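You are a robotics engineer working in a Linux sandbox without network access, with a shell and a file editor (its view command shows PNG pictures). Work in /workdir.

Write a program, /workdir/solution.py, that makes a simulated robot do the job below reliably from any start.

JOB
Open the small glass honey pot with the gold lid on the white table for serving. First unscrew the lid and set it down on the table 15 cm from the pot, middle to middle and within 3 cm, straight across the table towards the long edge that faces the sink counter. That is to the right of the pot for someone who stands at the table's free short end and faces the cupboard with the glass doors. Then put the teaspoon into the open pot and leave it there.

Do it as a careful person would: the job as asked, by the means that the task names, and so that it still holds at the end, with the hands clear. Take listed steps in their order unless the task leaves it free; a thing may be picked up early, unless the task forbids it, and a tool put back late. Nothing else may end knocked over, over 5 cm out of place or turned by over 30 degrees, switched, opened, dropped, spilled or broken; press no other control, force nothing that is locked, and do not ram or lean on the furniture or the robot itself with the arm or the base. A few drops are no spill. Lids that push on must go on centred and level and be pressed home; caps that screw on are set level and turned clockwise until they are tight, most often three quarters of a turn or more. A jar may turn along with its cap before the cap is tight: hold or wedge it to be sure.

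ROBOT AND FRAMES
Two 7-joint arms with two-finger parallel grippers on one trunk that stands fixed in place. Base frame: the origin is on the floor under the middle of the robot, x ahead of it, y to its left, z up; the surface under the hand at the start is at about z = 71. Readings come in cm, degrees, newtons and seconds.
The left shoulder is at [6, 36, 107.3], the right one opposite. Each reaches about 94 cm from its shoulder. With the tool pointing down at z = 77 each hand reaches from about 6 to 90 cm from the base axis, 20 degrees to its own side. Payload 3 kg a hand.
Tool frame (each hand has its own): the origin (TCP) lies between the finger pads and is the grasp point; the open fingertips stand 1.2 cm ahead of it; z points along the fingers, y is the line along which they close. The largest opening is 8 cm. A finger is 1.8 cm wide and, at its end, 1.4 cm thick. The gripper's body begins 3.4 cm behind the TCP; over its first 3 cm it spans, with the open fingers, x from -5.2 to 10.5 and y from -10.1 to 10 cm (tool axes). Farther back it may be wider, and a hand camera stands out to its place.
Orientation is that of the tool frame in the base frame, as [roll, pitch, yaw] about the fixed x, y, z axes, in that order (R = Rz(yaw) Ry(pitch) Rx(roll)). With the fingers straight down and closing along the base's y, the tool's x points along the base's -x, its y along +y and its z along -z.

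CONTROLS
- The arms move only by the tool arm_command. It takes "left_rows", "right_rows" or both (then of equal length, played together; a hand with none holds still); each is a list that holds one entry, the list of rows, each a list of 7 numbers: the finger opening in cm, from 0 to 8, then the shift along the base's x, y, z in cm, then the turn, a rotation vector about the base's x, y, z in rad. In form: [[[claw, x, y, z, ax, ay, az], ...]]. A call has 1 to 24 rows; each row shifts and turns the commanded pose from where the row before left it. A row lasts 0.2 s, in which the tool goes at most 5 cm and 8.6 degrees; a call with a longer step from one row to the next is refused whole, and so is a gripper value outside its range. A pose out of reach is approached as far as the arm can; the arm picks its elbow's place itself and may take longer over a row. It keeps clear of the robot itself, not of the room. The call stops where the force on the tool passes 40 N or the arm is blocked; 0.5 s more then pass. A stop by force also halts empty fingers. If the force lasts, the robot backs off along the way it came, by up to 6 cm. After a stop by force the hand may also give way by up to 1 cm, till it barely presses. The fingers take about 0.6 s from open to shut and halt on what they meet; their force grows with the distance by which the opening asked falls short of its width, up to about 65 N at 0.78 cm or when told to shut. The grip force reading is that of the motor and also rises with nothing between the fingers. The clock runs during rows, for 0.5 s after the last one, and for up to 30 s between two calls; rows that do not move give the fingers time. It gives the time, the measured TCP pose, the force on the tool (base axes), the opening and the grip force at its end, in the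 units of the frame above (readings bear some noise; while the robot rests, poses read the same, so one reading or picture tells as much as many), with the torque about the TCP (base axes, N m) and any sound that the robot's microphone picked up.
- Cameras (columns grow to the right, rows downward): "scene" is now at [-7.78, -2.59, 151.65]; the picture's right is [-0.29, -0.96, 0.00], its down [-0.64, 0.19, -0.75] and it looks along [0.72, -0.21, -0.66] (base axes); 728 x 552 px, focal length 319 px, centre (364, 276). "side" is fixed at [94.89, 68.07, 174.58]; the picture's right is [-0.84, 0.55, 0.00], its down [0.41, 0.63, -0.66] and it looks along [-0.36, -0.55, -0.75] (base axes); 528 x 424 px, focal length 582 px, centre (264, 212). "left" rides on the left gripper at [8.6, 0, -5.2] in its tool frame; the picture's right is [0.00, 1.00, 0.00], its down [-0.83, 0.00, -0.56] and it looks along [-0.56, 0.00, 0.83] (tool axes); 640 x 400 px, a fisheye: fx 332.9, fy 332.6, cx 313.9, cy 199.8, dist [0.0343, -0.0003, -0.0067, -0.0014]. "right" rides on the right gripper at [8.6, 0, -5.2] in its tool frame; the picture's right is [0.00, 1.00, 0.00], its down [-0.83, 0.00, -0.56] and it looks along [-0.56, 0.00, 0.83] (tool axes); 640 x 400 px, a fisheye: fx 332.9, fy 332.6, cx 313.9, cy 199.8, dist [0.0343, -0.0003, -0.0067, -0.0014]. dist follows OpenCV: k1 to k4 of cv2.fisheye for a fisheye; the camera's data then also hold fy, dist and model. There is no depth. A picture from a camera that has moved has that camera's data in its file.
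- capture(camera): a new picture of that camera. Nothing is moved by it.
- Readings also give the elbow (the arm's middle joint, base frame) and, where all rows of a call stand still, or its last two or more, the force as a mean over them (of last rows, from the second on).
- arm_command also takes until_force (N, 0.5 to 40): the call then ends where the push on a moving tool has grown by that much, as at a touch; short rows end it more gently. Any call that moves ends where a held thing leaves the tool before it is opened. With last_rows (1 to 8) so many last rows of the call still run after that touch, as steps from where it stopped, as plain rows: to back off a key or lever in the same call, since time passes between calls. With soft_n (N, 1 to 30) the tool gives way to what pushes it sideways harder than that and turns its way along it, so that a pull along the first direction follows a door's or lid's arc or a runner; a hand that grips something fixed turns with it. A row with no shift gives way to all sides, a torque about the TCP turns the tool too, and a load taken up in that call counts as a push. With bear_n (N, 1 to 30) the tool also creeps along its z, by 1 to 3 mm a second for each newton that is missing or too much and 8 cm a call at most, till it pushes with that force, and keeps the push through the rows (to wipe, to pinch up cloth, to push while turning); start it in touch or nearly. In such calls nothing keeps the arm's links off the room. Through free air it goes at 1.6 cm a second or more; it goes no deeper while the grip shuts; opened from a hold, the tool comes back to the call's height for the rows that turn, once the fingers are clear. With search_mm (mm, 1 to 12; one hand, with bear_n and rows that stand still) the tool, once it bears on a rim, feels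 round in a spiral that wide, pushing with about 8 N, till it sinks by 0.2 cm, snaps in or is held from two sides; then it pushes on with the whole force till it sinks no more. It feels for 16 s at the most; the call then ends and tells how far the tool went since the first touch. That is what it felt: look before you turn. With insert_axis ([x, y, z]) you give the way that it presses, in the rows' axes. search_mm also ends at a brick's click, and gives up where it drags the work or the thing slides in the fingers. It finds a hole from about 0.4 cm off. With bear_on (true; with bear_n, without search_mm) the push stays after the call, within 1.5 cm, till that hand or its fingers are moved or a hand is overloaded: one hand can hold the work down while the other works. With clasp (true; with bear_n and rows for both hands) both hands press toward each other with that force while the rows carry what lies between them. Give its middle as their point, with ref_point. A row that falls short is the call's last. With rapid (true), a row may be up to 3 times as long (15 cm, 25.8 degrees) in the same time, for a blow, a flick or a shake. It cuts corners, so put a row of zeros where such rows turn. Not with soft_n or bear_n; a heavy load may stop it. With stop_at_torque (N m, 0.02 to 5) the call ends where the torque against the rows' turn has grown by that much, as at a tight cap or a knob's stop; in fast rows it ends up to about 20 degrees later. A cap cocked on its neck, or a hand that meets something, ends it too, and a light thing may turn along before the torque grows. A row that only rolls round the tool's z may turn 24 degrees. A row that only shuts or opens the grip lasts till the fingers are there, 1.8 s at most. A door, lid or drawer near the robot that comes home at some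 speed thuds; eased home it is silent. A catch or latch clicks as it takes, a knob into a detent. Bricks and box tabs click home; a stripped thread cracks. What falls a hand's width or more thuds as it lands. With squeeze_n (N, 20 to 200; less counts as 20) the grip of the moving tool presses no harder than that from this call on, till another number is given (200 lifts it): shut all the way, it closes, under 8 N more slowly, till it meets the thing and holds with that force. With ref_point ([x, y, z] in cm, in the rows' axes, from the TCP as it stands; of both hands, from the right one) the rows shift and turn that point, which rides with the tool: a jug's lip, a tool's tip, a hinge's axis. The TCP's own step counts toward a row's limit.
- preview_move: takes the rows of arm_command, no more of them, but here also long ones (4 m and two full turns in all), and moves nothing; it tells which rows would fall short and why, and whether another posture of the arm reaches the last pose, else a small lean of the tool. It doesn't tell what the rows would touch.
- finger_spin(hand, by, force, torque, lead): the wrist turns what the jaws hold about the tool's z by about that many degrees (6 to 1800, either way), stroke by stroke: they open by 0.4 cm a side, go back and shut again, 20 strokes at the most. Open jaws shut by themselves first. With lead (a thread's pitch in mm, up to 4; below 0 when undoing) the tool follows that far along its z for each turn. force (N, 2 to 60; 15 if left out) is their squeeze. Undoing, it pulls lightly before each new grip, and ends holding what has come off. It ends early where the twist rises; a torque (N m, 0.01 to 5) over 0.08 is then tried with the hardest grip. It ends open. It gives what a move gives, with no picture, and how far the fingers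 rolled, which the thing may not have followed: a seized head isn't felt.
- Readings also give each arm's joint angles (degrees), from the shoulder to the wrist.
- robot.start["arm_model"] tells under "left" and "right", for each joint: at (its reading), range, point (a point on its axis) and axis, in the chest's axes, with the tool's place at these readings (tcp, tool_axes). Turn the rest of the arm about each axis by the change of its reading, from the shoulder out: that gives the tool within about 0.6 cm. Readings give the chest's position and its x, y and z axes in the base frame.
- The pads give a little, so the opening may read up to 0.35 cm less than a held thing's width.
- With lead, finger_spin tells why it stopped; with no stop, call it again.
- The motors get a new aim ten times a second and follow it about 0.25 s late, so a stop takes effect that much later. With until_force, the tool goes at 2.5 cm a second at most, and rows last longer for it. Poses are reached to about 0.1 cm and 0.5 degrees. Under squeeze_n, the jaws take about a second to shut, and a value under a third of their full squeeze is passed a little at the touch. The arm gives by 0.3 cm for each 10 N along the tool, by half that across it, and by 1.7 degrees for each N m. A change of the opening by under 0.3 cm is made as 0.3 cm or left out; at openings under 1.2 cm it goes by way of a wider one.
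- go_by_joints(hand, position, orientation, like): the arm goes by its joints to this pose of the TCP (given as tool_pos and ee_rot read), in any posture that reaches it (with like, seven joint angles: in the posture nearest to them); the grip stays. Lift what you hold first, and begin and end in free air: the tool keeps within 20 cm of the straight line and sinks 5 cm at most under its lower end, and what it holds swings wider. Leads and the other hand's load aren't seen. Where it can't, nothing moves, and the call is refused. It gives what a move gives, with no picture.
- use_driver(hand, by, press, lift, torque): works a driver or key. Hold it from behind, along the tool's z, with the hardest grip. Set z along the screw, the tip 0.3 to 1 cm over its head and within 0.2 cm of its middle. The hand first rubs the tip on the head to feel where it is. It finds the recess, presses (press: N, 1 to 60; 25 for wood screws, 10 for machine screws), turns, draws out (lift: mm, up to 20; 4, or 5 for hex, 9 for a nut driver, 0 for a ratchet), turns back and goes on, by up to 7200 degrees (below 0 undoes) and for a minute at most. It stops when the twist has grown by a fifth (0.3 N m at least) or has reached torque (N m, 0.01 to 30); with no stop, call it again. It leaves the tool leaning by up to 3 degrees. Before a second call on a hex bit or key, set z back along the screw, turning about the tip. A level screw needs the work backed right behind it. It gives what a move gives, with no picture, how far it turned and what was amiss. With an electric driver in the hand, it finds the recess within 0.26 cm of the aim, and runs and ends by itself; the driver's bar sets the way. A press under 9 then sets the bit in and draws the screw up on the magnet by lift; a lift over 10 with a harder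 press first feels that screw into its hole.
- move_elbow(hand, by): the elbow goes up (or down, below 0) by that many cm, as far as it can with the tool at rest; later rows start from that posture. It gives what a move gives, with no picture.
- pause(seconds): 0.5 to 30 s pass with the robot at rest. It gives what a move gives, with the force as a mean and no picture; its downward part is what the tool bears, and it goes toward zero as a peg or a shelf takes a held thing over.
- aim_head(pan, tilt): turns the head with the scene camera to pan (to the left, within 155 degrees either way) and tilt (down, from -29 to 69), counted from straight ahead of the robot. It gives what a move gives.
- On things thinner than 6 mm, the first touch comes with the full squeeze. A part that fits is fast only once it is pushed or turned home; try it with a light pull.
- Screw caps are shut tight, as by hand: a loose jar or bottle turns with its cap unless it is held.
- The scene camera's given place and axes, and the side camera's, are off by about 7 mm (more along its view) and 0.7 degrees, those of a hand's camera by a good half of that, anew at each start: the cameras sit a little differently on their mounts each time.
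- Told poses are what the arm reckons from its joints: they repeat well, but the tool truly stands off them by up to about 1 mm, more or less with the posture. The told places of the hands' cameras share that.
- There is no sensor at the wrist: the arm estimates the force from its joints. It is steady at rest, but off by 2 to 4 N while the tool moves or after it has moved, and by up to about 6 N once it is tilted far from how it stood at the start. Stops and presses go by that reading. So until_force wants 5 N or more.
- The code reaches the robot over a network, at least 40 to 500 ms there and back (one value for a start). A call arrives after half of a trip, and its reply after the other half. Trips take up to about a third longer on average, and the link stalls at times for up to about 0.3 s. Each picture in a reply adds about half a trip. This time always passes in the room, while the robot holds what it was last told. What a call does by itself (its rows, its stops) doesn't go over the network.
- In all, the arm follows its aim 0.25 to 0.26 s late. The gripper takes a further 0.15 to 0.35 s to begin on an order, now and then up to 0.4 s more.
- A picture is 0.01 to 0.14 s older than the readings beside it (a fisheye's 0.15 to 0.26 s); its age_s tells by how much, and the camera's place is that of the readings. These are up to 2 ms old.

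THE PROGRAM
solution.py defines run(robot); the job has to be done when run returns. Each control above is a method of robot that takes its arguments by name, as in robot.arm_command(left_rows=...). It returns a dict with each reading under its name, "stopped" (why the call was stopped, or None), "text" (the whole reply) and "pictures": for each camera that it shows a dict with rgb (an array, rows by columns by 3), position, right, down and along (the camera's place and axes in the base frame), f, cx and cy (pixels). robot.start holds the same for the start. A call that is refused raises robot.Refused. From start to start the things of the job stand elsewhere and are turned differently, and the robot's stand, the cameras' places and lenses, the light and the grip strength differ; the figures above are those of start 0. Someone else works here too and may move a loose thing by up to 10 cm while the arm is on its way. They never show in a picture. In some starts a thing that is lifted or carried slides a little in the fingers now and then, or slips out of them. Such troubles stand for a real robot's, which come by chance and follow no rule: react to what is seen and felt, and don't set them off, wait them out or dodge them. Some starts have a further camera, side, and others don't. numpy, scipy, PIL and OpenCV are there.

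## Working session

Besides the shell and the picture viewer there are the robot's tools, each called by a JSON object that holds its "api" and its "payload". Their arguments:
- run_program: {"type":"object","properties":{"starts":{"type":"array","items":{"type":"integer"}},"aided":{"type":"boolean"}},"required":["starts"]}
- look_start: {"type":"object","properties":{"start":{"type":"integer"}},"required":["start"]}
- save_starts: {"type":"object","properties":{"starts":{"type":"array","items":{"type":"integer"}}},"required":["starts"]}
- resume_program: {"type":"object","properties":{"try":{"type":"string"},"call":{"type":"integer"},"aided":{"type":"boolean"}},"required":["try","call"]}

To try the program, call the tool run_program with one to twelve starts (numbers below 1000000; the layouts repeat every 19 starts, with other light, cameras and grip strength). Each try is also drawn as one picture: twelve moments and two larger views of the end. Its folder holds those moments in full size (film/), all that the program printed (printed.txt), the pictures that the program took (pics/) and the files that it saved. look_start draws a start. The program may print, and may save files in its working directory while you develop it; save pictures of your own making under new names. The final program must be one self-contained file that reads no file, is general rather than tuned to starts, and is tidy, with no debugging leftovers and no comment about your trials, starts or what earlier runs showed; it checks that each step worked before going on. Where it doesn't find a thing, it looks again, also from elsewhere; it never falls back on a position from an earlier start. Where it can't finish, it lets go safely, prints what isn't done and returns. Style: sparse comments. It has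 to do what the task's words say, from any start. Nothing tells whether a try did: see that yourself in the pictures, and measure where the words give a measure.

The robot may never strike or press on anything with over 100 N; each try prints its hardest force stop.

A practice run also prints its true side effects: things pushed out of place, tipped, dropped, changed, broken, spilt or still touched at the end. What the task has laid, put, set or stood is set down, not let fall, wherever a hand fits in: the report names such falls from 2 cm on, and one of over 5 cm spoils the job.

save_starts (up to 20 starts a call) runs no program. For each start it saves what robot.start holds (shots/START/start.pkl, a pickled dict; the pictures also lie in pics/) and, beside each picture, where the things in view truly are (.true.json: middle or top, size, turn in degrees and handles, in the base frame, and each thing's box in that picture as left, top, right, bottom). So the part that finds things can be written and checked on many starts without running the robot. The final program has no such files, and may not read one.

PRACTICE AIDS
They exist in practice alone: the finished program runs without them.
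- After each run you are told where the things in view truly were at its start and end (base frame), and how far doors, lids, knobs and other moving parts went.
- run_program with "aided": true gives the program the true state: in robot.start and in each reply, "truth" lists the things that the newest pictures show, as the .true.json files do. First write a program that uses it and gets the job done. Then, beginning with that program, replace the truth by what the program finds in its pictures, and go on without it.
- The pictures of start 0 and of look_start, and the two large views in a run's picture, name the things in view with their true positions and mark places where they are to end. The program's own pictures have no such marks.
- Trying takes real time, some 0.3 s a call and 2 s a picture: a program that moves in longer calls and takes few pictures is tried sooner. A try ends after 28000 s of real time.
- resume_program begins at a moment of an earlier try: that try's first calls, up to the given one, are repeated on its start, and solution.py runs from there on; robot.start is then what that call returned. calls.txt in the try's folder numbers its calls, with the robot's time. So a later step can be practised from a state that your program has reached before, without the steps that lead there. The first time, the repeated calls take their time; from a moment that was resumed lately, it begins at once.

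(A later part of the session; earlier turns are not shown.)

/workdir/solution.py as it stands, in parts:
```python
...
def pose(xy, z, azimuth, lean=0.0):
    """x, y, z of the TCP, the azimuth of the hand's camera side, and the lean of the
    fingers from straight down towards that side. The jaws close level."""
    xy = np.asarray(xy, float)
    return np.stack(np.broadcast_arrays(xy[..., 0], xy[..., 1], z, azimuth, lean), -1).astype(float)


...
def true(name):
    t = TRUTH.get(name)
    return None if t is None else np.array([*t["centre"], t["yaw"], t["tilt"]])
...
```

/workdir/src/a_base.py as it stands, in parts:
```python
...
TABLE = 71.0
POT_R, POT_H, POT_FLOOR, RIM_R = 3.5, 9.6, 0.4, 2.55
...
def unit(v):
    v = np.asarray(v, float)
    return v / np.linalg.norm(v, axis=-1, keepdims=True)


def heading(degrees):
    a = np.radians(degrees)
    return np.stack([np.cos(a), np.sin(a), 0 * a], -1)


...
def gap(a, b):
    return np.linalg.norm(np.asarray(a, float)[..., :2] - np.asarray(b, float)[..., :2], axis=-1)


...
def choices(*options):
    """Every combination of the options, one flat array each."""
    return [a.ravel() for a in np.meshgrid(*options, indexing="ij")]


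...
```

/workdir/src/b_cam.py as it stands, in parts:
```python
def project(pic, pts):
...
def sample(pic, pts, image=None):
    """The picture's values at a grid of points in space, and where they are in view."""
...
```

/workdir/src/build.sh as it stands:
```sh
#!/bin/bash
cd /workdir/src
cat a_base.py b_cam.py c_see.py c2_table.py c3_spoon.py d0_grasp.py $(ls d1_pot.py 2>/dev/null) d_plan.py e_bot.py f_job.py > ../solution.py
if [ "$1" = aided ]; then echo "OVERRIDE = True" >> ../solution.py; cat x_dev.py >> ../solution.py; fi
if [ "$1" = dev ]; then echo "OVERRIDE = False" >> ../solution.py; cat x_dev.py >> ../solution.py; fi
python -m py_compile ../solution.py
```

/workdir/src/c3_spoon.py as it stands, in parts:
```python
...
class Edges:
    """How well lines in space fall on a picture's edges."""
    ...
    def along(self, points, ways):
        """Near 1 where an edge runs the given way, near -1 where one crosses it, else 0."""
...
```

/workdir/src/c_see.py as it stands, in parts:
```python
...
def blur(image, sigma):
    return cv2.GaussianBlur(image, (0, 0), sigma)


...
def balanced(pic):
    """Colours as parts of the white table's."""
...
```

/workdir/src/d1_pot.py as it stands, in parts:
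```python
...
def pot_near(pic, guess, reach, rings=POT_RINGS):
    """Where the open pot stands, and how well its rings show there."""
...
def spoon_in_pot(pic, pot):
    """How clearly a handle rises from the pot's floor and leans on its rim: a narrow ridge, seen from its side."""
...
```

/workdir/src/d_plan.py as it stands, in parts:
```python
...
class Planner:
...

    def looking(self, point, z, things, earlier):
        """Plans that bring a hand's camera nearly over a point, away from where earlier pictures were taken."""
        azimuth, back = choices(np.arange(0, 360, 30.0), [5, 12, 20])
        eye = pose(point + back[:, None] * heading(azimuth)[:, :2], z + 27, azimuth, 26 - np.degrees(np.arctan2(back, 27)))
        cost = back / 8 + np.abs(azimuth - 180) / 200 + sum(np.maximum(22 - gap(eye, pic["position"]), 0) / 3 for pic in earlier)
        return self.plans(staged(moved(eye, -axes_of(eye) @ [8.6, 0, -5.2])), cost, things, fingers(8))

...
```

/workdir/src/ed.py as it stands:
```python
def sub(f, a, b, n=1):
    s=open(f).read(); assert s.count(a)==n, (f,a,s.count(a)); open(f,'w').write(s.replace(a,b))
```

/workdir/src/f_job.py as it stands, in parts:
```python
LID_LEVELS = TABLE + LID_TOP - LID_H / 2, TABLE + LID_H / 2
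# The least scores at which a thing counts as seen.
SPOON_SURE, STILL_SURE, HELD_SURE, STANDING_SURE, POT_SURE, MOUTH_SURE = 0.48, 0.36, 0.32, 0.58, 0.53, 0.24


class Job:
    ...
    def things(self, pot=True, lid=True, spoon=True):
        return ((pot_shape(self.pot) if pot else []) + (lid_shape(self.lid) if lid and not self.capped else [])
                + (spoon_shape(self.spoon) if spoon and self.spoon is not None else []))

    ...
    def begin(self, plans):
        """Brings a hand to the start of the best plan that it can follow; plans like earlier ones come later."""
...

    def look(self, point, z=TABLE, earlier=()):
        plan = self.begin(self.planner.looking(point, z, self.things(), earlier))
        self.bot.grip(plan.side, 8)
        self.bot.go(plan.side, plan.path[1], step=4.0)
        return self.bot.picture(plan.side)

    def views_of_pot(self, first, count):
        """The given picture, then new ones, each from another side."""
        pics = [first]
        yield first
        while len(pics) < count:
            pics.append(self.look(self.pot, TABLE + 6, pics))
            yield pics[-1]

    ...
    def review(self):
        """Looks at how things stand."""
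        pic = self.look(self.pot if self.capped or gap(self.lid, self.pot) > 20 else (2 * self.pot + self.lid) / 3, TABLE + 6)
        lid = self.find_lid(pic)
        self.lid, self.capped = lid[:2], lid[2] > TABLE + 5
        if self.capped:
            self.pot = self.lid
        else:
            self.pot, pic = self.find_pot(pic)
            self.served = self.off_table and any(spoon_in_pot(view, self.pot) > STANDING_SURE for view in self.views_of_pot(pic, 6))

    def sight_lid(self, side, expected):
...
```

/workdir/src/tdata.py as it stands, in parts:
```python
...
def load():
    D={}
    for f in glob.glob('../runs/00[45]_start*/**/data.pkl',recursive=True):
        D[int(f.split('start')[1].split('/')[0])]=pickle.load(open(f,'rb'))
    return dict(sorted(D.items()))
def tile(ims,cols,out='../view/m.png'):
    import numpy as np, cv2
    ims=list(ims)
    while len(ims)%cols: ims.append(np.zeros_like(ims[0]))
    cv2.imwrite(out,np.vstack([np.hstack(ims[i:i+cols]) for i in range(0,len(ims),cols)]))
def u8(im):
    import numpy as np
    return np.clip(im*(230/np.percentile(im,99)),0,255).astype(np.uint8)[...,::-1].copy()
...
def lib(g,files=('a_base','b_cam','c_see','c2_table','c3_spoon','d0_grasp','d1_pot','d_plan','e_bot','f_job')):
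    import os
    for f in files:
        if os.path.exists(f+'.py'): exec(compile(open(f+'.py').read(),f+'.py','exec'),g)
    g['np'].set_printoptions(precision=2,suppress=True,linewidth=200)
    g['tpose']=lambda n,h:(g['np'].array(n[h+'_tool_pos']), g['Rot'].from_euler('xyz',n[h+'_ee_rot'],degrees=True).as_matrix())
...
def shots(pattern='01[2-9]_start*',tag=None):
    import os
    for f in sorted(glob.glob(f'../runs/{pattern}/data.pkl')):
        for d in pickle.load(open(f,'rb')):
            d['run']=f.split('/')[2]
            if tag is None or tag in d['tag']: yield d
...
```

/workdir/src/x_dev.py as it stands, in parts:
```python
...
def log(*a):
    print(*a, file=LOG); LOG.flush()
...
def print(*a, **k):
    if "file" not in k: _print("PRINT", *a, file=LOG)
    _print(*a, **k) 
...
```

View /workdir/view/m.png

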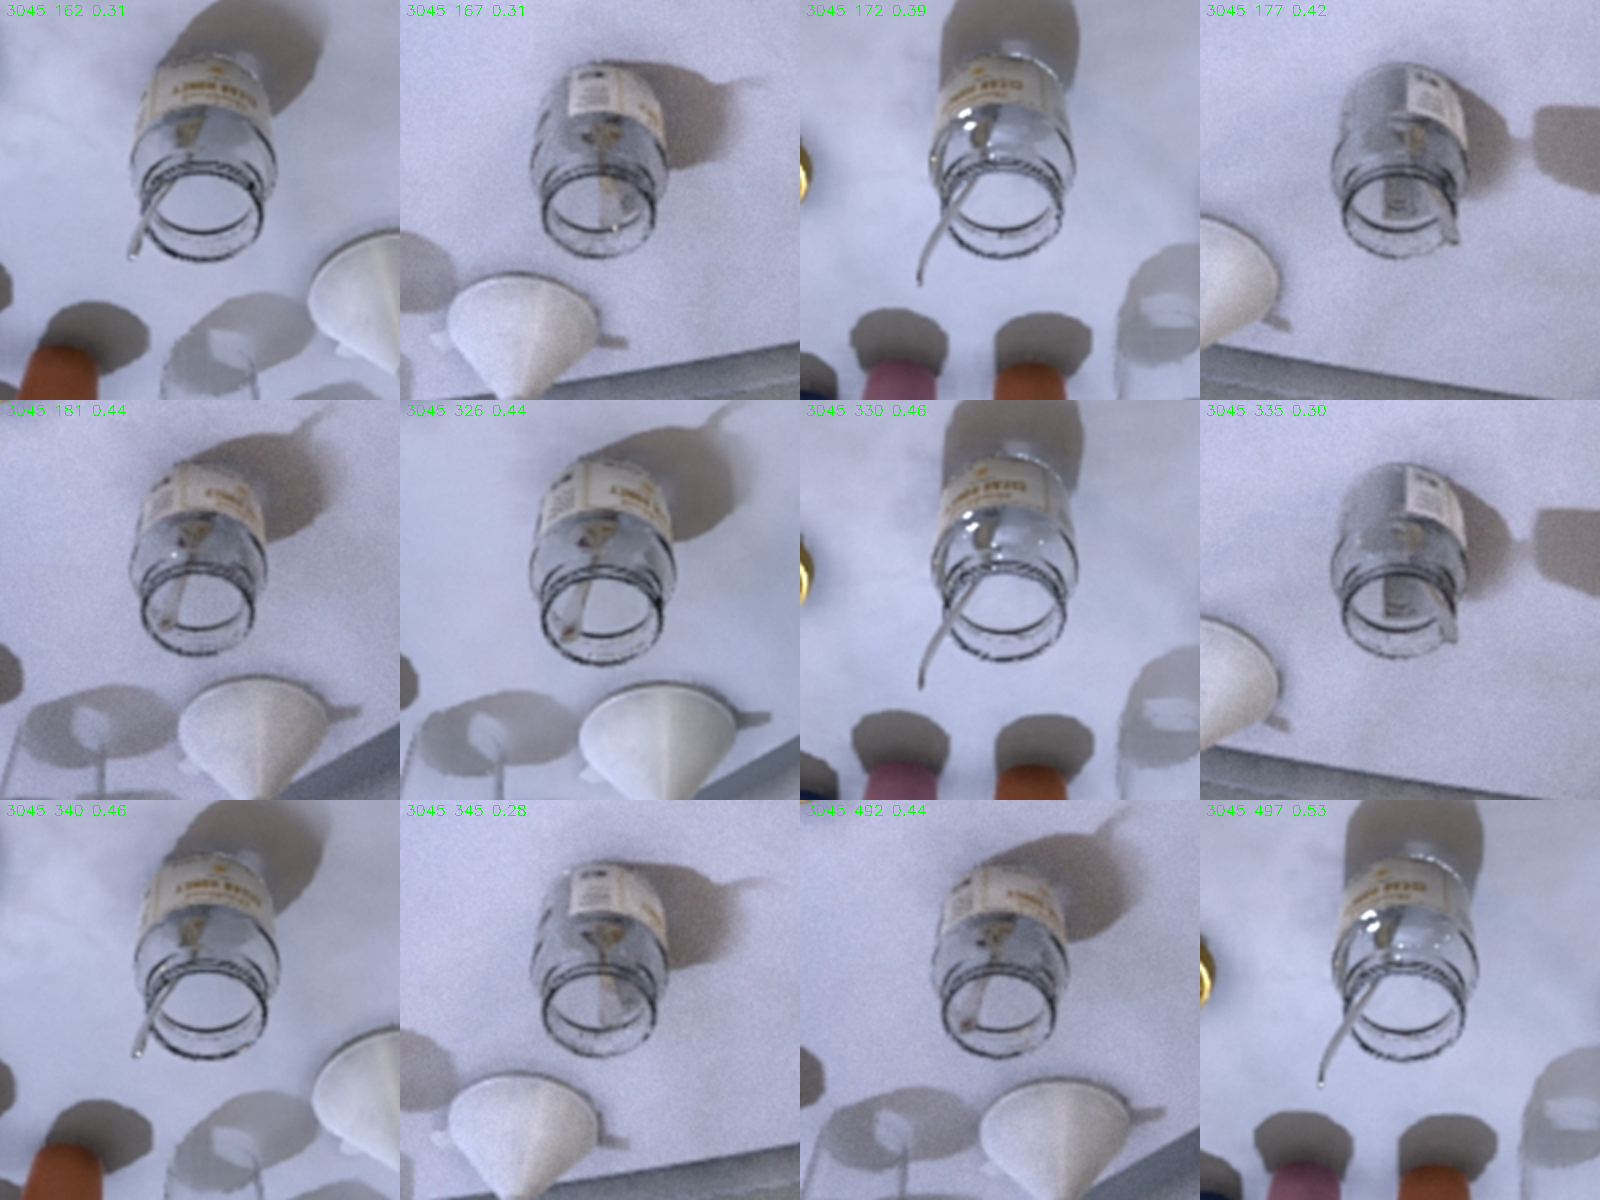

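```bash
cd /workdir/src && cat > t38.py <<'EOF'
from tdata import *
import sys
lib(globals())
out=[]
for d in shots('0[12]*_start*'):
    if not ('review' in d['tag'] or 'views_of_pot' in d['tag']): continue
    t=d['truth']
    if t['lid'] is None or t['lid'][2]>73 or t['teaspoon'] is None: continue
    pot=t['honey jar'][:2]
    est,sc=pot_near(d['pic'],pot,1.5)
    if sc<0.4: continue
    inside=bool(gap(t['teaspoon'],pot)<3 and t['teaspoon'][2]>75)
    out.append(dict(run=d['run'],n=d['n'],pic=d['pic'],pot=pot,est=est,sc=sc,inside=inside,sp=t['teaspoon']))
pickle.dump(out,open('/tmp/inpot.pkl','wb'))
print(len(out),sum(o['inside'] for o in out))
e=np.array([gap(o['pot'],o['est']) for o in out]); print(np.percentile(e,[50,90,99]))
EOF
time python t38.py
```

```text
340 139
[0.15 0.35 0.5 ]
real	0m28.787s
user	0m24.453s
sys	0m3.246s
```

```bash
cd /workdir/src && cat > t39.py <<'EOF'
import os
os.environ['OMP_NUM_THREADS']='1'; os.environ['OPENBLAS_NUM_THREADS']='1'
from tdata import *
import sys,time
from multiprocessing import Pool
lib(globals())
cv2.setNumThreads(1)
O=pickle.load(open('/tmp/inpot.pkl','rb'))
def v1(pic,pot,lo=7,hi=13.2,plain_lim=0.5,bends=(0,),steps=16):
    turn, twist, out, bend = choices(np.arange(0, 360, 2.0), [-60, -30, 0, 30, 60], [-2.6, -1.3, 0, 1.3], bends)
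    foot = np.append(pot, TABLE + POT_FLOOR) + out[:, None] * heading(turn + twist)
    rim = np.append(pot, TABLE + POT_H) + (RIM_R - 0.3) * heading(turn)
    way = unit(rim - foot)[:, None]
    u = np.linspace(lo-9.5, hi-9.5, steps)[:, None]
    side = heading(turn)[:, None] * bend[:, None, None]
    line = rim[:, None] + u * way + u * u * side
    way = unit(way + 2 * u * side)
    across = np.cross(unit(line - pic["position"]), way)
    plain, across = np.linalg.norm(across, axis=-1).min(1) > plain_lim, unit(across)
    light, edges = np.log(blur(balanced(pic), 0.6).mean(2) + 0.15), Edges(pic, 0.7)
    left, middle, right = (sample(pic, line + k * across, light)[0] for k in (-0.55, 0, 0.55))
    ridge = np.clip(np.maximum(np.minimum(left, right) - middle, middle - np.maximum(left, right)) / 0.08, -0.5, 1)
    flanks = [np.maximum(edges.along(line + k * across, way), edges.along(line + 2 * k * across, way)) for k in (-0.15, 0.15)]
    return ((ridge + np.minimum(*flanks)).mean(1) * plain).max() / 2
V={'old':lambda o:spoon_in_pot(o['pic'],o['est']),
   'bend':lambda o:v1(o['pic'],o['est'],bends=(-0.015,0,0.015)),
   'bend_hi':lambda o:v1(o['pic'],o['est'],lo=8.3,bends=(-0.015,0,0.015)),
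   'bend_hi2':lambda o:v1(o['pic'],o['est'],lo=9.5,bends=(-0.015,0,0.015),steps=10),
   'bend_p':lambda o:v1(o['pic'],o['est'],lo=8.3,plain_lim=0.35,bends=(-0.015,0,0.015)),
}
def one(i): return [f(O[i]) for f in V.values()]
with Pool(2) as p: S=np.array(p.map(one,range(len(O))))
y=np.array([o['inside'] for o in O])
for k,name in enumerate(V):
    neg=np.sort(S[~y,k]); pos=S[y,k]
    best={}
    for o,s in zip(O,S[:,k]):
        if o['inside']: best[o['run']]=max(best.get(o['run'],0),s)
    print(name,'neg top',neg[-6:],'pos pct',np.percentile(pos,[10,25,50,75]),'above',(pos>neg[-1]+.03).mean().round(2),'worst runs',np.sort(list(best.values()))[:6], '3045',np.array([s for o,s in zip(O,S[:,k]) if '3045' in o['run'] and o['inside']])[:6])
EOF
time python t39.py
```

```text
old neg top [0.3  0.3  0.3  0.31 0.32 0.42] pos pct [0.16 0.3  0.45 0.59] above 0.49 worst runs [0.02 0.03 0.03 0.08 0.11 0.13] 3045 [0.28 0.3  0.31 0.39 0.3  0.4 ]
bend neg top [0.31 0.31 0.32 0.32 0.34 0.45] pos pct [0.2  0.32 0.46 0.62] above 0.45 worst runs [0.03 0.05 0.06 0.14 0.32 0.33] 3045 [0.32 0.29 0.31 0.41 0.3  0.41]
bend_hi neg top [0.29 0.31 0.31 0.33 0.33 0.51] pos pct [0.2  0.34 0.48 0.66] above 0.41 worst runs [0.01 0.02 0.05 0.11 0.31 0.33] 3045 [0.36 0.27 0.33 0.51 0.35 0.42]
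bend_hi2 neg top [0.31 0.32 0.33 0.4  0.4  0.63] pos pct [0.25 0.35 0.53 0.71] above 0.33 worst runs [0.08 0.18 0.26 0.26 0.32 0.32] 3045 [0.3  0.39 0.35 0.67 0.42 0.51]
bend_p neg top [0.55 0.56 0.56 0.57 0.57 0.62] pos pct [0.38 0.45 0.56 0.67] above 0.32 worst runs [0.37 0.41 0.42 0.45 0.46 0.46] 3045 [0.48 0.27 0.36 0.51 0.38 0.55]
real	1m43.494s
user	3m11.453s
sys	0m12.620s
```

```bash
cd /workdir/src && cat > t40.py <<'EOF'
from tdata import *
lib(globals())
O=pickle.load(open('/tmp/inpot.pkl','rb'))
for o in O: o['s']=spoon_in_pot(o['pic'],o['est']); o['back']=gap(o['pic']['position'],o['pot'])
for lo,hi in ((0,8),(8,16),(16,40)):
    for ins in (False,True):
        s=np.array([o['s'] for o in O if lo<=o['back']<hi and o['inside']==ins])
        print(lo,hi,ins,len(s),np.percentile(s,[0,10,25,50,75,90,100]) if len(s) else '')
neg=sorted([o for o in O if not o['inside']],key=lambda o:-o['s'])[:4]
pos=sorted([o for o in O if o['inside'] and o['back']>16],key=lambda o:o['s'])[:8]
ims=[]
for o in neg+pos:
    pic=o['pic']; c=project(pic,np.append(o['pot'],TABLE+8)).astype(int)
    im=np.pad(u8(pic['rgb']),((100,100),(100,100),(0,0)))[c[1]:c[1]+200,c[0]:c[0]+200]
    im=cv2.resize(im,None,fx=2,fy=2,interpolation=cv2.INTER_CUBIC)
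    cv2.putText(im,f"{o['run']} {o['n']} {o['s']:.2f} b{o['back']:.0f} {o['inside']}",(5,15),0,0.5,(0,255,0),1)
    ims.append(im)
tile(ims,4)
EOF
python t40.py
```

```text
0 8 False 76 [0.   0.02 0.04 0.07 0.1  0.13 0.27]
0 8 True 31 [0.02 0.04 0.08 0.28 0.42 0.48 0.88]
8 16 False 110 [0.07 0.11 0.14 0.18 0.23 0.27 0.42]
8 16 True 58 [0.11 0.2  0.29 0.48 0.58 0.68 0.87]
16 40 False 15 [0.12 0.13 0.15 0.16 0.25 0.28 0.3 ]
16 40 True 50 [0.21 0.3  0.39 0.55 0.8  0.85 0.9 ]
```

View /workdir/view/m.png

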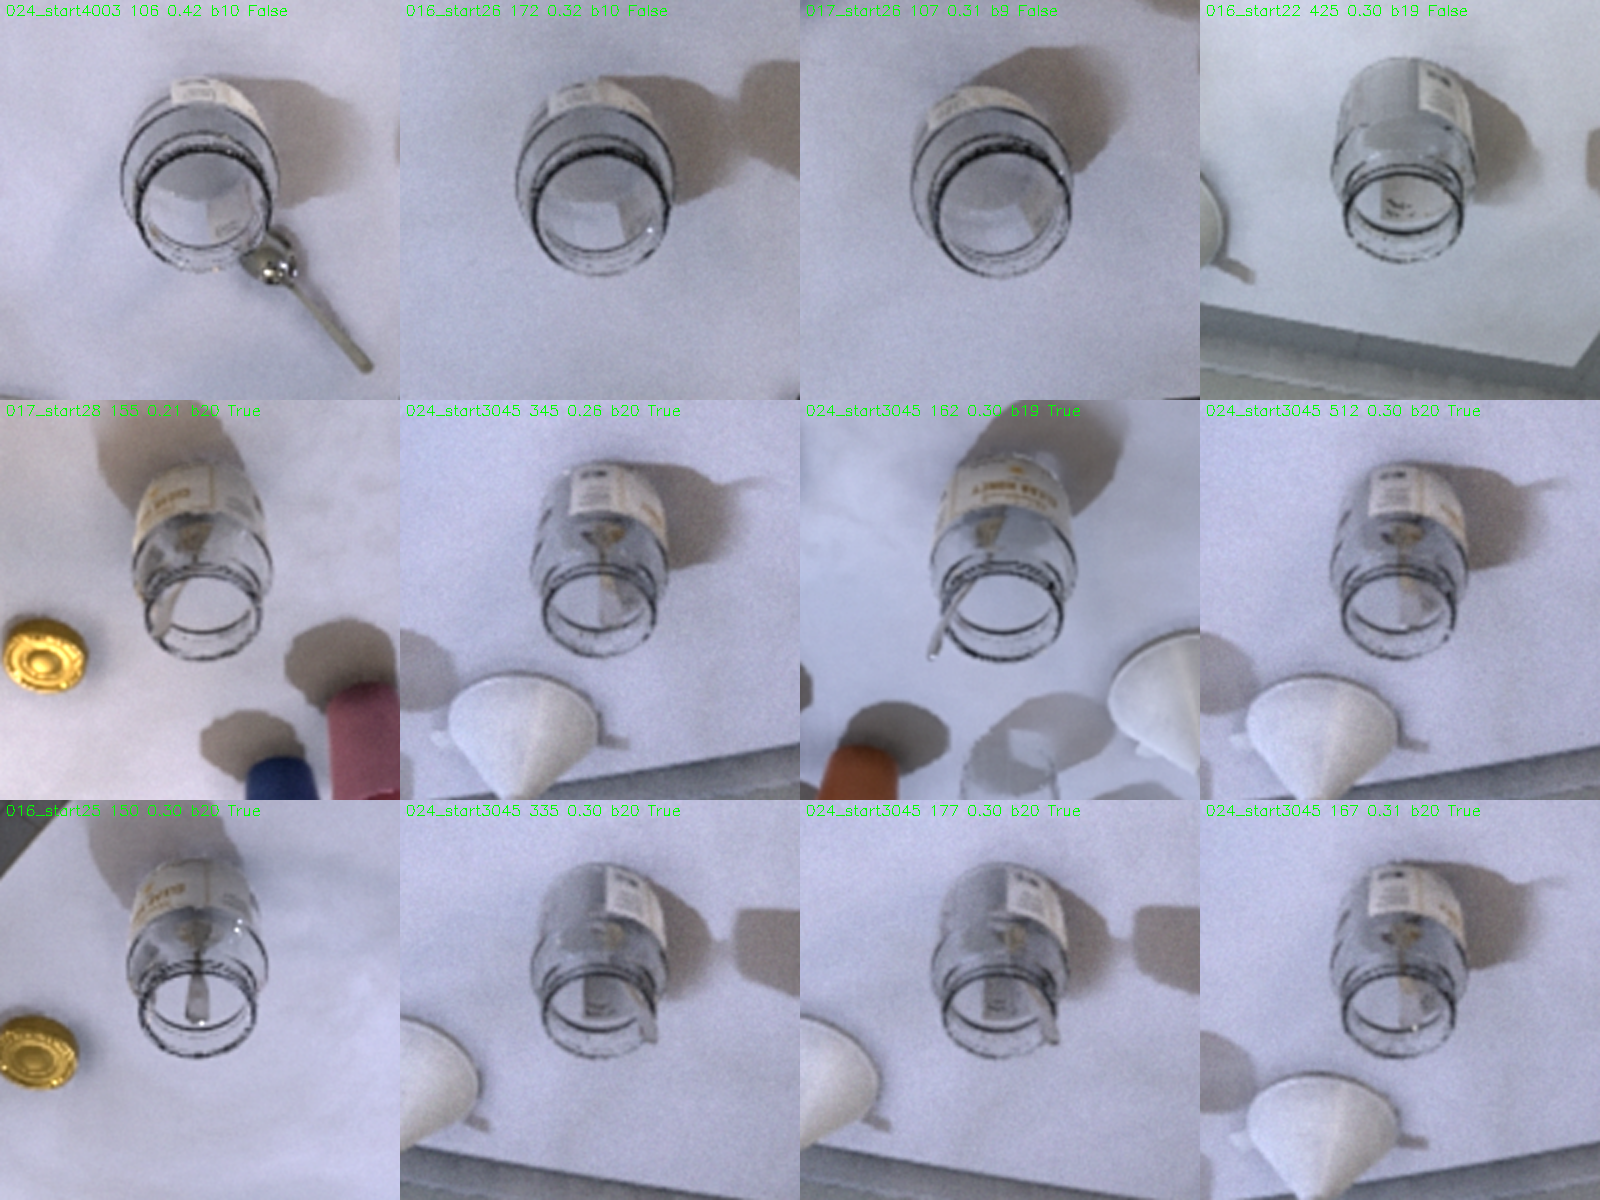

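```bash
cd /workdir/src && python - <<'EOF'
from ed import sub
sub('d_plan.py','''    def looking(self, point, z, things, earlier):
        """Plans that bring a hand's camera nearly over a point, away from where earlier pictures were taken."""
        azimuth, back = choices(np.arange(0, 360, 30.0), [5, 12, 20])
        eye = pose(point + back[:, None] * heading(azimuth)[:, :2], z + 27, azimuth, 26 - np.degrees(np.arctan2(back, 27)))
        cost = back / 8 + np.abs(azimuth - 180) / 200 + sum(np.maximum(22 - gap(eye, pic["position"]), 0) / 3 for pic in earlier)
''','''    def looking(self, point, z, things, earlier, aslant):
        """Plans that aim a hand's camera at a point, from above or aslant, away from where earlier pictures were taken."""
        azimuth, k = choices(np.arange(0, 360, 30.0), range(3))
        back, up = np.array([[27, 21], [24, 24], [20, 27]] if aslant else [[5, 27], [12, 27], [20, 27]])[k].T
        eye = pose(point + back[:, None] * heading(azimuth)[:, :2], z + up, azimuth, 26 - np.degrees(np.arctan2(back, up)))
        cost = 0.95 * k + np.abs(azimuth - 180) / 200 + sum(np.maximum(22 - gap(eye, pic["position"]), 0) / 3 for pic in earlier)
''')
sub('f_job.py','''    def look(self, point, z=TABLE, earlier=()):
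        plan = self.begin(self.planner.looking(point, z, self.things(), earlier))
''','''    def look(self, point, z=TABLE, earlier=(), aslant=False):
        plan = self.begin(self.planner.looking(point, z, self.things(), earlier, aslant))
''')
sub('f_job.py','''    def views_of_pot(self, first, count):''','''    def views_of_pot(self, first, count, aslant=False):''')
sub('f_job.py','''self.look(self.pot, TABLE + 6, pics))''','''self.look(self.pot, TABLE + 6, pics, aslant))''')
sub('f_job.py','''            self.served = self.off_table and any(spoon_in_pot(view, self.pot) > STANDING_SURE for view in self.views_of_pot(pic, 6))
''','''            self.served = self.off_table and self.spoon_stands(pic)

    def spoon_stands(self, first):
        """Whether the spoon shows in the pot: plainly in one picture, or faintly in several."""
        evidence = 0.0
        for pic in self.views_of_pot(first, 6, aslant=True):
            evidence += max(spoon_in_pot(pic, self.pot) - EMPTY_POT, 0)
            if evidence > 0.25:
                return True
        return False
''')
sub('f_job.py','''# The least scores at which a thing counts as seen.
SPOON_SURE, STILL_SURE, HELD_SURE, STANDING_SURE, POT_SURE, MOUTH_SURE = 0.48, 0.36, 0.32, 0.58, 0.53, 0.24
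''','''# The least scores at which a thing counts as seen, and the score for a handle that the bare glass can give.
SPOON_SURE, STILL_SURE, HELD_SURE, POT_SURE, MOUTH_SURE, EMPTY_POT = 0.48, 0.36, 0.32, 0.53, 0.24, 0.34
''')
EOF
cat > x_views.py <<'EOF'
_stands = Job.spoon_stands
def stands(self, first):
    log("VIEWS", [round(float(spoon_in_pot(p, self.pot)), 2) for p in self.views_of_pot(first, 6, aslant=True)], true("teaspoon"))
    return _stands(self, first)
Job.spoon_stands = stands
_move = Job.move_spoon
ONCE = []
def move_spoon(self):
    if not ONCE:
        ONCE.append(1)
        first = self.look(self.pot, TABLE + 6)
        log("VIEWS", [round(float(spoon_in_pot(p, self.pot)), 2) for p in self.views_of_pot(first, 6, aslant=True)], true("teaspoon"))
    return _move(self)
Job.move_spoon = move_spoon
EOF
./build.sh dev && cat x_views.py >> ../solution.py && python -m py_compile ../solution.py && python -c "
for s in range(5001,5025): print(s,s%19,end=' | ')"
```

```text
5001 4 | 5002 5 | 5003 6 | 5004 7 | 5005 8 | 5006 9 | 5007 10 | 5008 11 | 5009 12 | 5010 13 | 5011 14 | 5012 15 | 5013 16 | 5014 17 | 5015 18 | 5016 0 | 5017 1 | 5018 2 | 5019 3 | 5020 4 | 5021 5 | 5022 6 | 5023 7 | 5024 8 | 
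```

{"api": "run_program", "payload": {"starts": [5016,5017,5010,5002,5018,5019,5007,5009,5014,5015,5005,5011], "aided": true}}

```text
start 5016: the program ran to its end; ended at 369 s after 240 calls; force stops 0; side effects: none; picture: runs/026_start5016/film.png
truly, at the start (base frame, cm): honey jar middle [60.2, 8.1, 75.8], turned -135.0 degrees; lid middle [60.2, 8.1, 80.2], turned -135.0 degrees; work table top [119.1, -39.2, 71.0], turned -135.0 degrees; teaspoon middle [77.6, 2.8, 71.7], turned 83.0 degrees; honey jar top [60.2, 8.1, 71.4], turned -135.0 degrees; plastic cup middle [82.0, -31.0, 76.0], turned -135.0 degrees; plastic cup middle [87.6, -22.6, 76.0], turned -95.0 degrees
truly, at the end (base frame, cm): honey jar middle [60.3, 8.0, 75.8], turned -135.0 degrees; lid middle [49.7, -2.6, 71.7], turned 169.0 degrees; work table top [119.1, -39.2, 71.0], turned -135.0 degrees; teaspoon middle [58.9, 7.2, 78.2], turned 24.0 degrees; honey jar top [60.3, 8.0, 71.4], turned -135.0 degrees
Done.

start 5017: the program ran to its end; ended at 605 s after 346 calls; force stops 0; side effects: none; picture: runs/026_start5017/film.png
truly, at the start (base frame, cm): honey jar middle [69.0, 0.4, 75.8], turned -135.0 degrees; lid middle [69.0, 0.4, 80.2], turned -135.0 degrees; teaspoon middle [83.4, 13.3, 71.7], turned 81.0 degrees
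truly, at the end (base frame, cm): honey jar middle [69.1, 0.5, 75.8], turned -135.0 degrees; lid middle [58.6, -9.9, 71.7], turned 102.0 degrees; work table top [126.2, -46.3, 71.0], turned -135.0 degrees; teaspoon middle [68.7, 2.1, 78.2], turned -77.0 degrees; honey jar top [69.1, 0.5, 71.4], turned -135.0 degrees
Looking again: stopped in row 7 (left hand): the held thing left the tool; the commanded pose is now the measured one
Looking again: no safe way to get there
Looking again: the teaspoon is not in the jaws as it should be
Done.

start 5010: the program ran to its end; ended at 370 s after 246 calls; force stops 0; side effects: none; picture: runs/026_start5010/film.png
truly, at the start (base frame, cm): honey jar middle [75.0, 7.6, 75.8], turned -135.0 degrees; lid middle [75.0, 7.6, 80.2], turned -135.0 degrees; work table top [122.7, -42.8, 71.0], turned -135.0 degrees; teaspoon middle [85.7, 26.0, 71.7], turned -108.0 degrees; honey jar top [75.0, 7.6, 71.4], turned -135.0 degrees; plastic cup middle [81.5, -30.5, 76.0], turned -135.0 degrees; plastic cup middle [87.1, -22.0, 76.0], turned -95.0 degrees
truly, at the end (base frame, cm): honey jar middle [75.0, 7.6, 75.8], turned -135.0 degrees; lid middle [65.0, -3.4, 71.7], turned -130.0 degrees; teaspoon middle [76.3, 8.5, 78.2], turned -140.0 degrees; honey jar top [75.0, 7.6, 71.4], turned -135.0 degrees
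Done.

start 5002: the program ran to its end; ended at 371 s after 233 calls; force stops 0; side effects: none; picture: runs/026_start5002/film.png
truly, at the start (base frame, cm): honey jar middle [85.8, 0.1, 75.8], turned -135.0 degrees; lid middle [85.8, 0.1, 80.2], turned -135.0 degrees; work table top [119.2, -39.2, 71.0], turned -135.0 degrees; teaspoon middle [56.3, 9.2, 71.7], turned 48.0 degrees; honey jar top [85.8, 0.1, 71.4], turned -135.0 degrees
truly, at the end (base frame, cm): honey jar middle [85.8, 0.1, 75.8], turned -135.0 degrees; lid middle [75.2, -10.7, 71.7], turned -178.0 degrees; work table top [119.2, -39.2, 71.0], turned -135.0 degrees; teaspoon middle [86.2, -1.3, 78.2], turned 107.0 degrees; honey jar top [85.8, 0.1, 71.4], turned -135.0 degrees
Done.

start 5018: the program ran to its end; ended at 423 s after 265 calls; force stops 0; side effects: none; picture: runs/026_start5018/film.png
truly, at the start (base frame, cm): honey jar middle [52.7, 4.0, 75.8], turned -135.0 degrees; lid middle [52.7, 4.0, 80.2], turned -135.0 degrees; work table top [119.2, -46.3, 71.0], turned -135.0 degrees; teaspoon middle [82.0, -3.7, 71.7], turned -124.0 degrees; honey jar top [52.7, 4.0, 71.4], turned -135.0 degrees; plastic cup middle [80.6, -36.8, 76.0], turned -135.0 degrees; plastic cup middle [86.3, -28.3, 76.0], turned -95.0 degrees
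truly, at the end (base frame, cm): honey jar middle [52.6, 4.1, 75.8], turned -130.0 degrees; lid middle [42.0, -6.8, 71.7], turned 166.0 degrees; work table top [119.2, -46.3, 71.0], turned -135.0 degrees; teaspoon middle [51.1, 3.4, 78.2], turned 35.0 degrees; honey jar top [52.6, 4.1, 71.4], turned -130.0 degrees
Done.

start 5019: the program ran to its end; ended at 388 s after 225 calls; force stops 0; side effects: none; picture: runs/026_start5019/film.png
truly, at the start (base frame, cm): honey jar middle [81.2, 11.8, 75.8], turned -135.0 degrees; lid middle [81.2, 11.8, 80.2], turned -135.0 degrees; teaspoon middle [91.0, 26.8, 71.7], turned -47.0 degrees; honey jar top [81.2, 11.8, 71.4], turned -135.0 degrees; plastic cup middle [86.4, -21.4, 76.0], turned -95.0 degrees; plastic cup middle [80.8, -29.8, 76.0], turned -135.0 degrees
truly, at the end (base frame, cm): honey jar middle [81.6, 11.8, 75.8], turned -135.0 degrees; lid middle [71.1, 1.2, 71.7], turned 166.0 degrees; teaspoon middle [82.1, 13.3, 78.2], turned -113.0 degrees; honey jar top [81.6, 11.8, 71.4], turned -135.0 degrees
Done.

start 5007: the program ran to its end; ended at 411 s after 240 calls; force stops 0; side effects: none; picture: runs/026_start5007/film.png
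truly, at the start (base frame, cm): honey jar middle [85.5, 5.7, 75.8], turned -135.0 degrees; lid middle [85.5, 5.7, 80.2], turned -135.0 degrees; work table top [126.2, -46.3, 71.0], turned -135.0 degrees; teaspoon middle [89.4, -6.3, 71.7], turned 172.0 degrees; honey jar top [85.5, 5.7, 71.4], turned -135.0 degrees
truly, at the end (base frame, cm): honey jar middle [85.5, 5.8, 75.8], turned -135.0 degrees; lid middle [75.0, -4.7, 71.7], turned 103.0 degrees; work table top [126.2, -46.3, 71.0], turned -135.0 degrees; teaspoon middle [87.1, 5.7, 78.2], turned 159.0 degrees; honey jar top [85.5, 5.8, 71.4], turned -135.0 degrees
Done.

start 5009: the program ran to its end; ended at 402 s after 262 calls; force stops 0; side effects: none; picture: runs/026_start5009/film.png
truly, at the start (base frame, cm): honey jar middle [75.0, 24.0, 75.8], turned -135.0 degrees; lid middle [75.0, 24.0, 80.2], turned -135.0 degrees; teaspoon middle [87.7, 18.8, 71.7], turned -58.0 degrees; honey jar top [75.0, 24.0, 71.4], turned -135.0 degrees
truly, at the end (base frame, cm): honey jar middle [74.9, 23.9, 75.8], turned -135.0 degrees; lid middle [64.1, 13.5, 71.7], turned 165.0 degrees; work table top [122.7, -42.8, 71.0], turned -135.0 degrees; teaspoon middle [73.8, 22.8, 78.2], turned 61.0 degrees; honey jar top [74.9, 23.9, 71.4], turned -135.0 degrees
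Done.

start 5014: the program ran to its end; ended at 386 s after 242 calls; force stops 0; side effects: none; picture: runs/026_start5014/film.png
truly, at the start (base frame, cm): honey jar middle [64.9, 1.7, 75.8], turned -90.0 degrees; lid middle [64.9, 1.7, 80.2], turned -90.0 degrees; teaspoon middle [76.7, 4.1, 71.7], turned 77.0 degrees; honey jar top [64.9, 1.7, 71.4], turned -90.0 degrees
truly, at the end (base frame, cm): honey jar middle [65.0, 1.7, 75.8], turned -90.0 degrees; lid middle [64.9, -13.4, 71.7], turned -150.0 degrees; work table top [122.0, -18.5, 71.0], turned -90.0 degrees; teaspoon middle [64.7, 0.2, 78.2], turned 91.0 degrees; honey jar top [65.0, 1.7, 71.4], turned -90.0 degrees
Done.

start 5015: the program ran to its end; ended at 364 s after 204 calls; force stops 0; side effects: none; picture: runs/026_start5015/film.png
truly, at the start (base frame, cm): honey jar middle [62.1, -1.4, 75.8], turned -90.0 degrees; lid middle [62.1, -1.4, 80.2], turned -90.0 degrees; work table top [127.0, -13.5, 71.0], turned -90.0 degrees; teaspoon middle [57.4, 12.7, 71.7], turned -12.0 degrees; honey jar top [62.1, -1.4, 71.4], turned -90.0 degrees; funnel middle [77.7, 7.0, 77.2], turned 0.0 degrees; plastic cup middle [88.7, -24.0, 76.0], turned -50.0 degrees; plastic cup middle [91.7, -14.0, 76.0], turned -10.0 degrees; plastic cup middle [90.7, -34.0, 76.0], turned -90.0 degrees; tumbler middle [87.7, -3.0, 75.6], turned -90.0 degrees
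truly, at the end (base frame, cm): honey jar middle [62.1, -1.5, 75.8], turned -90.0 degrees; lid middle [62.1, -16.3, 71.7], turned 149.0 degrees; work table top [127.0, -13.5, 71.0], turned -90.0 degrees; teaspoon middle [60.6, -1.0, 78.2], turned -17.0 degrees; honey jar top [62.1, -1.5, 71.4], turned -90.0 degrees
Done.

start 5005: the program ran to its end; ended at 440 s after 243 calls; force stops 0; side effects: none; picture: runs/026_start5005/film.png
truly, at the start (base frame, cm): honey jar middle [78.7, -2.3, 75.8], turned -135.0 degrees; lid middle [78.7, -2.3, 80.2], turned -135.0 degrees; teaspoon middle [79.0, 24.8, 71.7], turned -16.0 degrees; honey jar top [78.7, -2.3, 71.4], turned -135.0 degrees
truly, at the end (base frame, cm): honey jar middle [78.7, -2.4, 75.8], turned -135.0 degrees; lid middle [68.0, -13.0, 71.7], turned 165.0 degrees; teaspoon middle [79.0, -3.9, 78.2], turned 90.0 degrees; honey jar top [78.7, -2.4, 71.4], turned -135.0 degrees
Done.

start 5011: the program ran to its end; ended at 443 s after 264 calls; force stops 0; side effects: none; picture: runs/026_start5011/film.png
truly, at the start (base frame, cm): honey jar middle [72.1, -3.7, 75.8], turned -135.0 degrees; lid middle [72.1, -3.7, 80.2], turned -135.0 degrees; teaspoon middle [82.7, 1.6, 71.7], turned 125.0 degrees; honey jar top [72.1, -3.7, 71.4], turned -135.0 degrees
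truly, at the end (base frame, cm): honey jar middle [72.1, -3.7, 75.8], turned -135.0 degrees; lid middle [61.4, -14.1, 71.7], turned 105.0 degrees; work table top [122.7, -42.8, 71.0], turned -135.0 degrees; teaspoon middle [71.7, -5.2, 78.2], turned 75.0 degrees; honey jar top [72.1, -3.7, 71.4], turned -135.0 degrees
Done.
```

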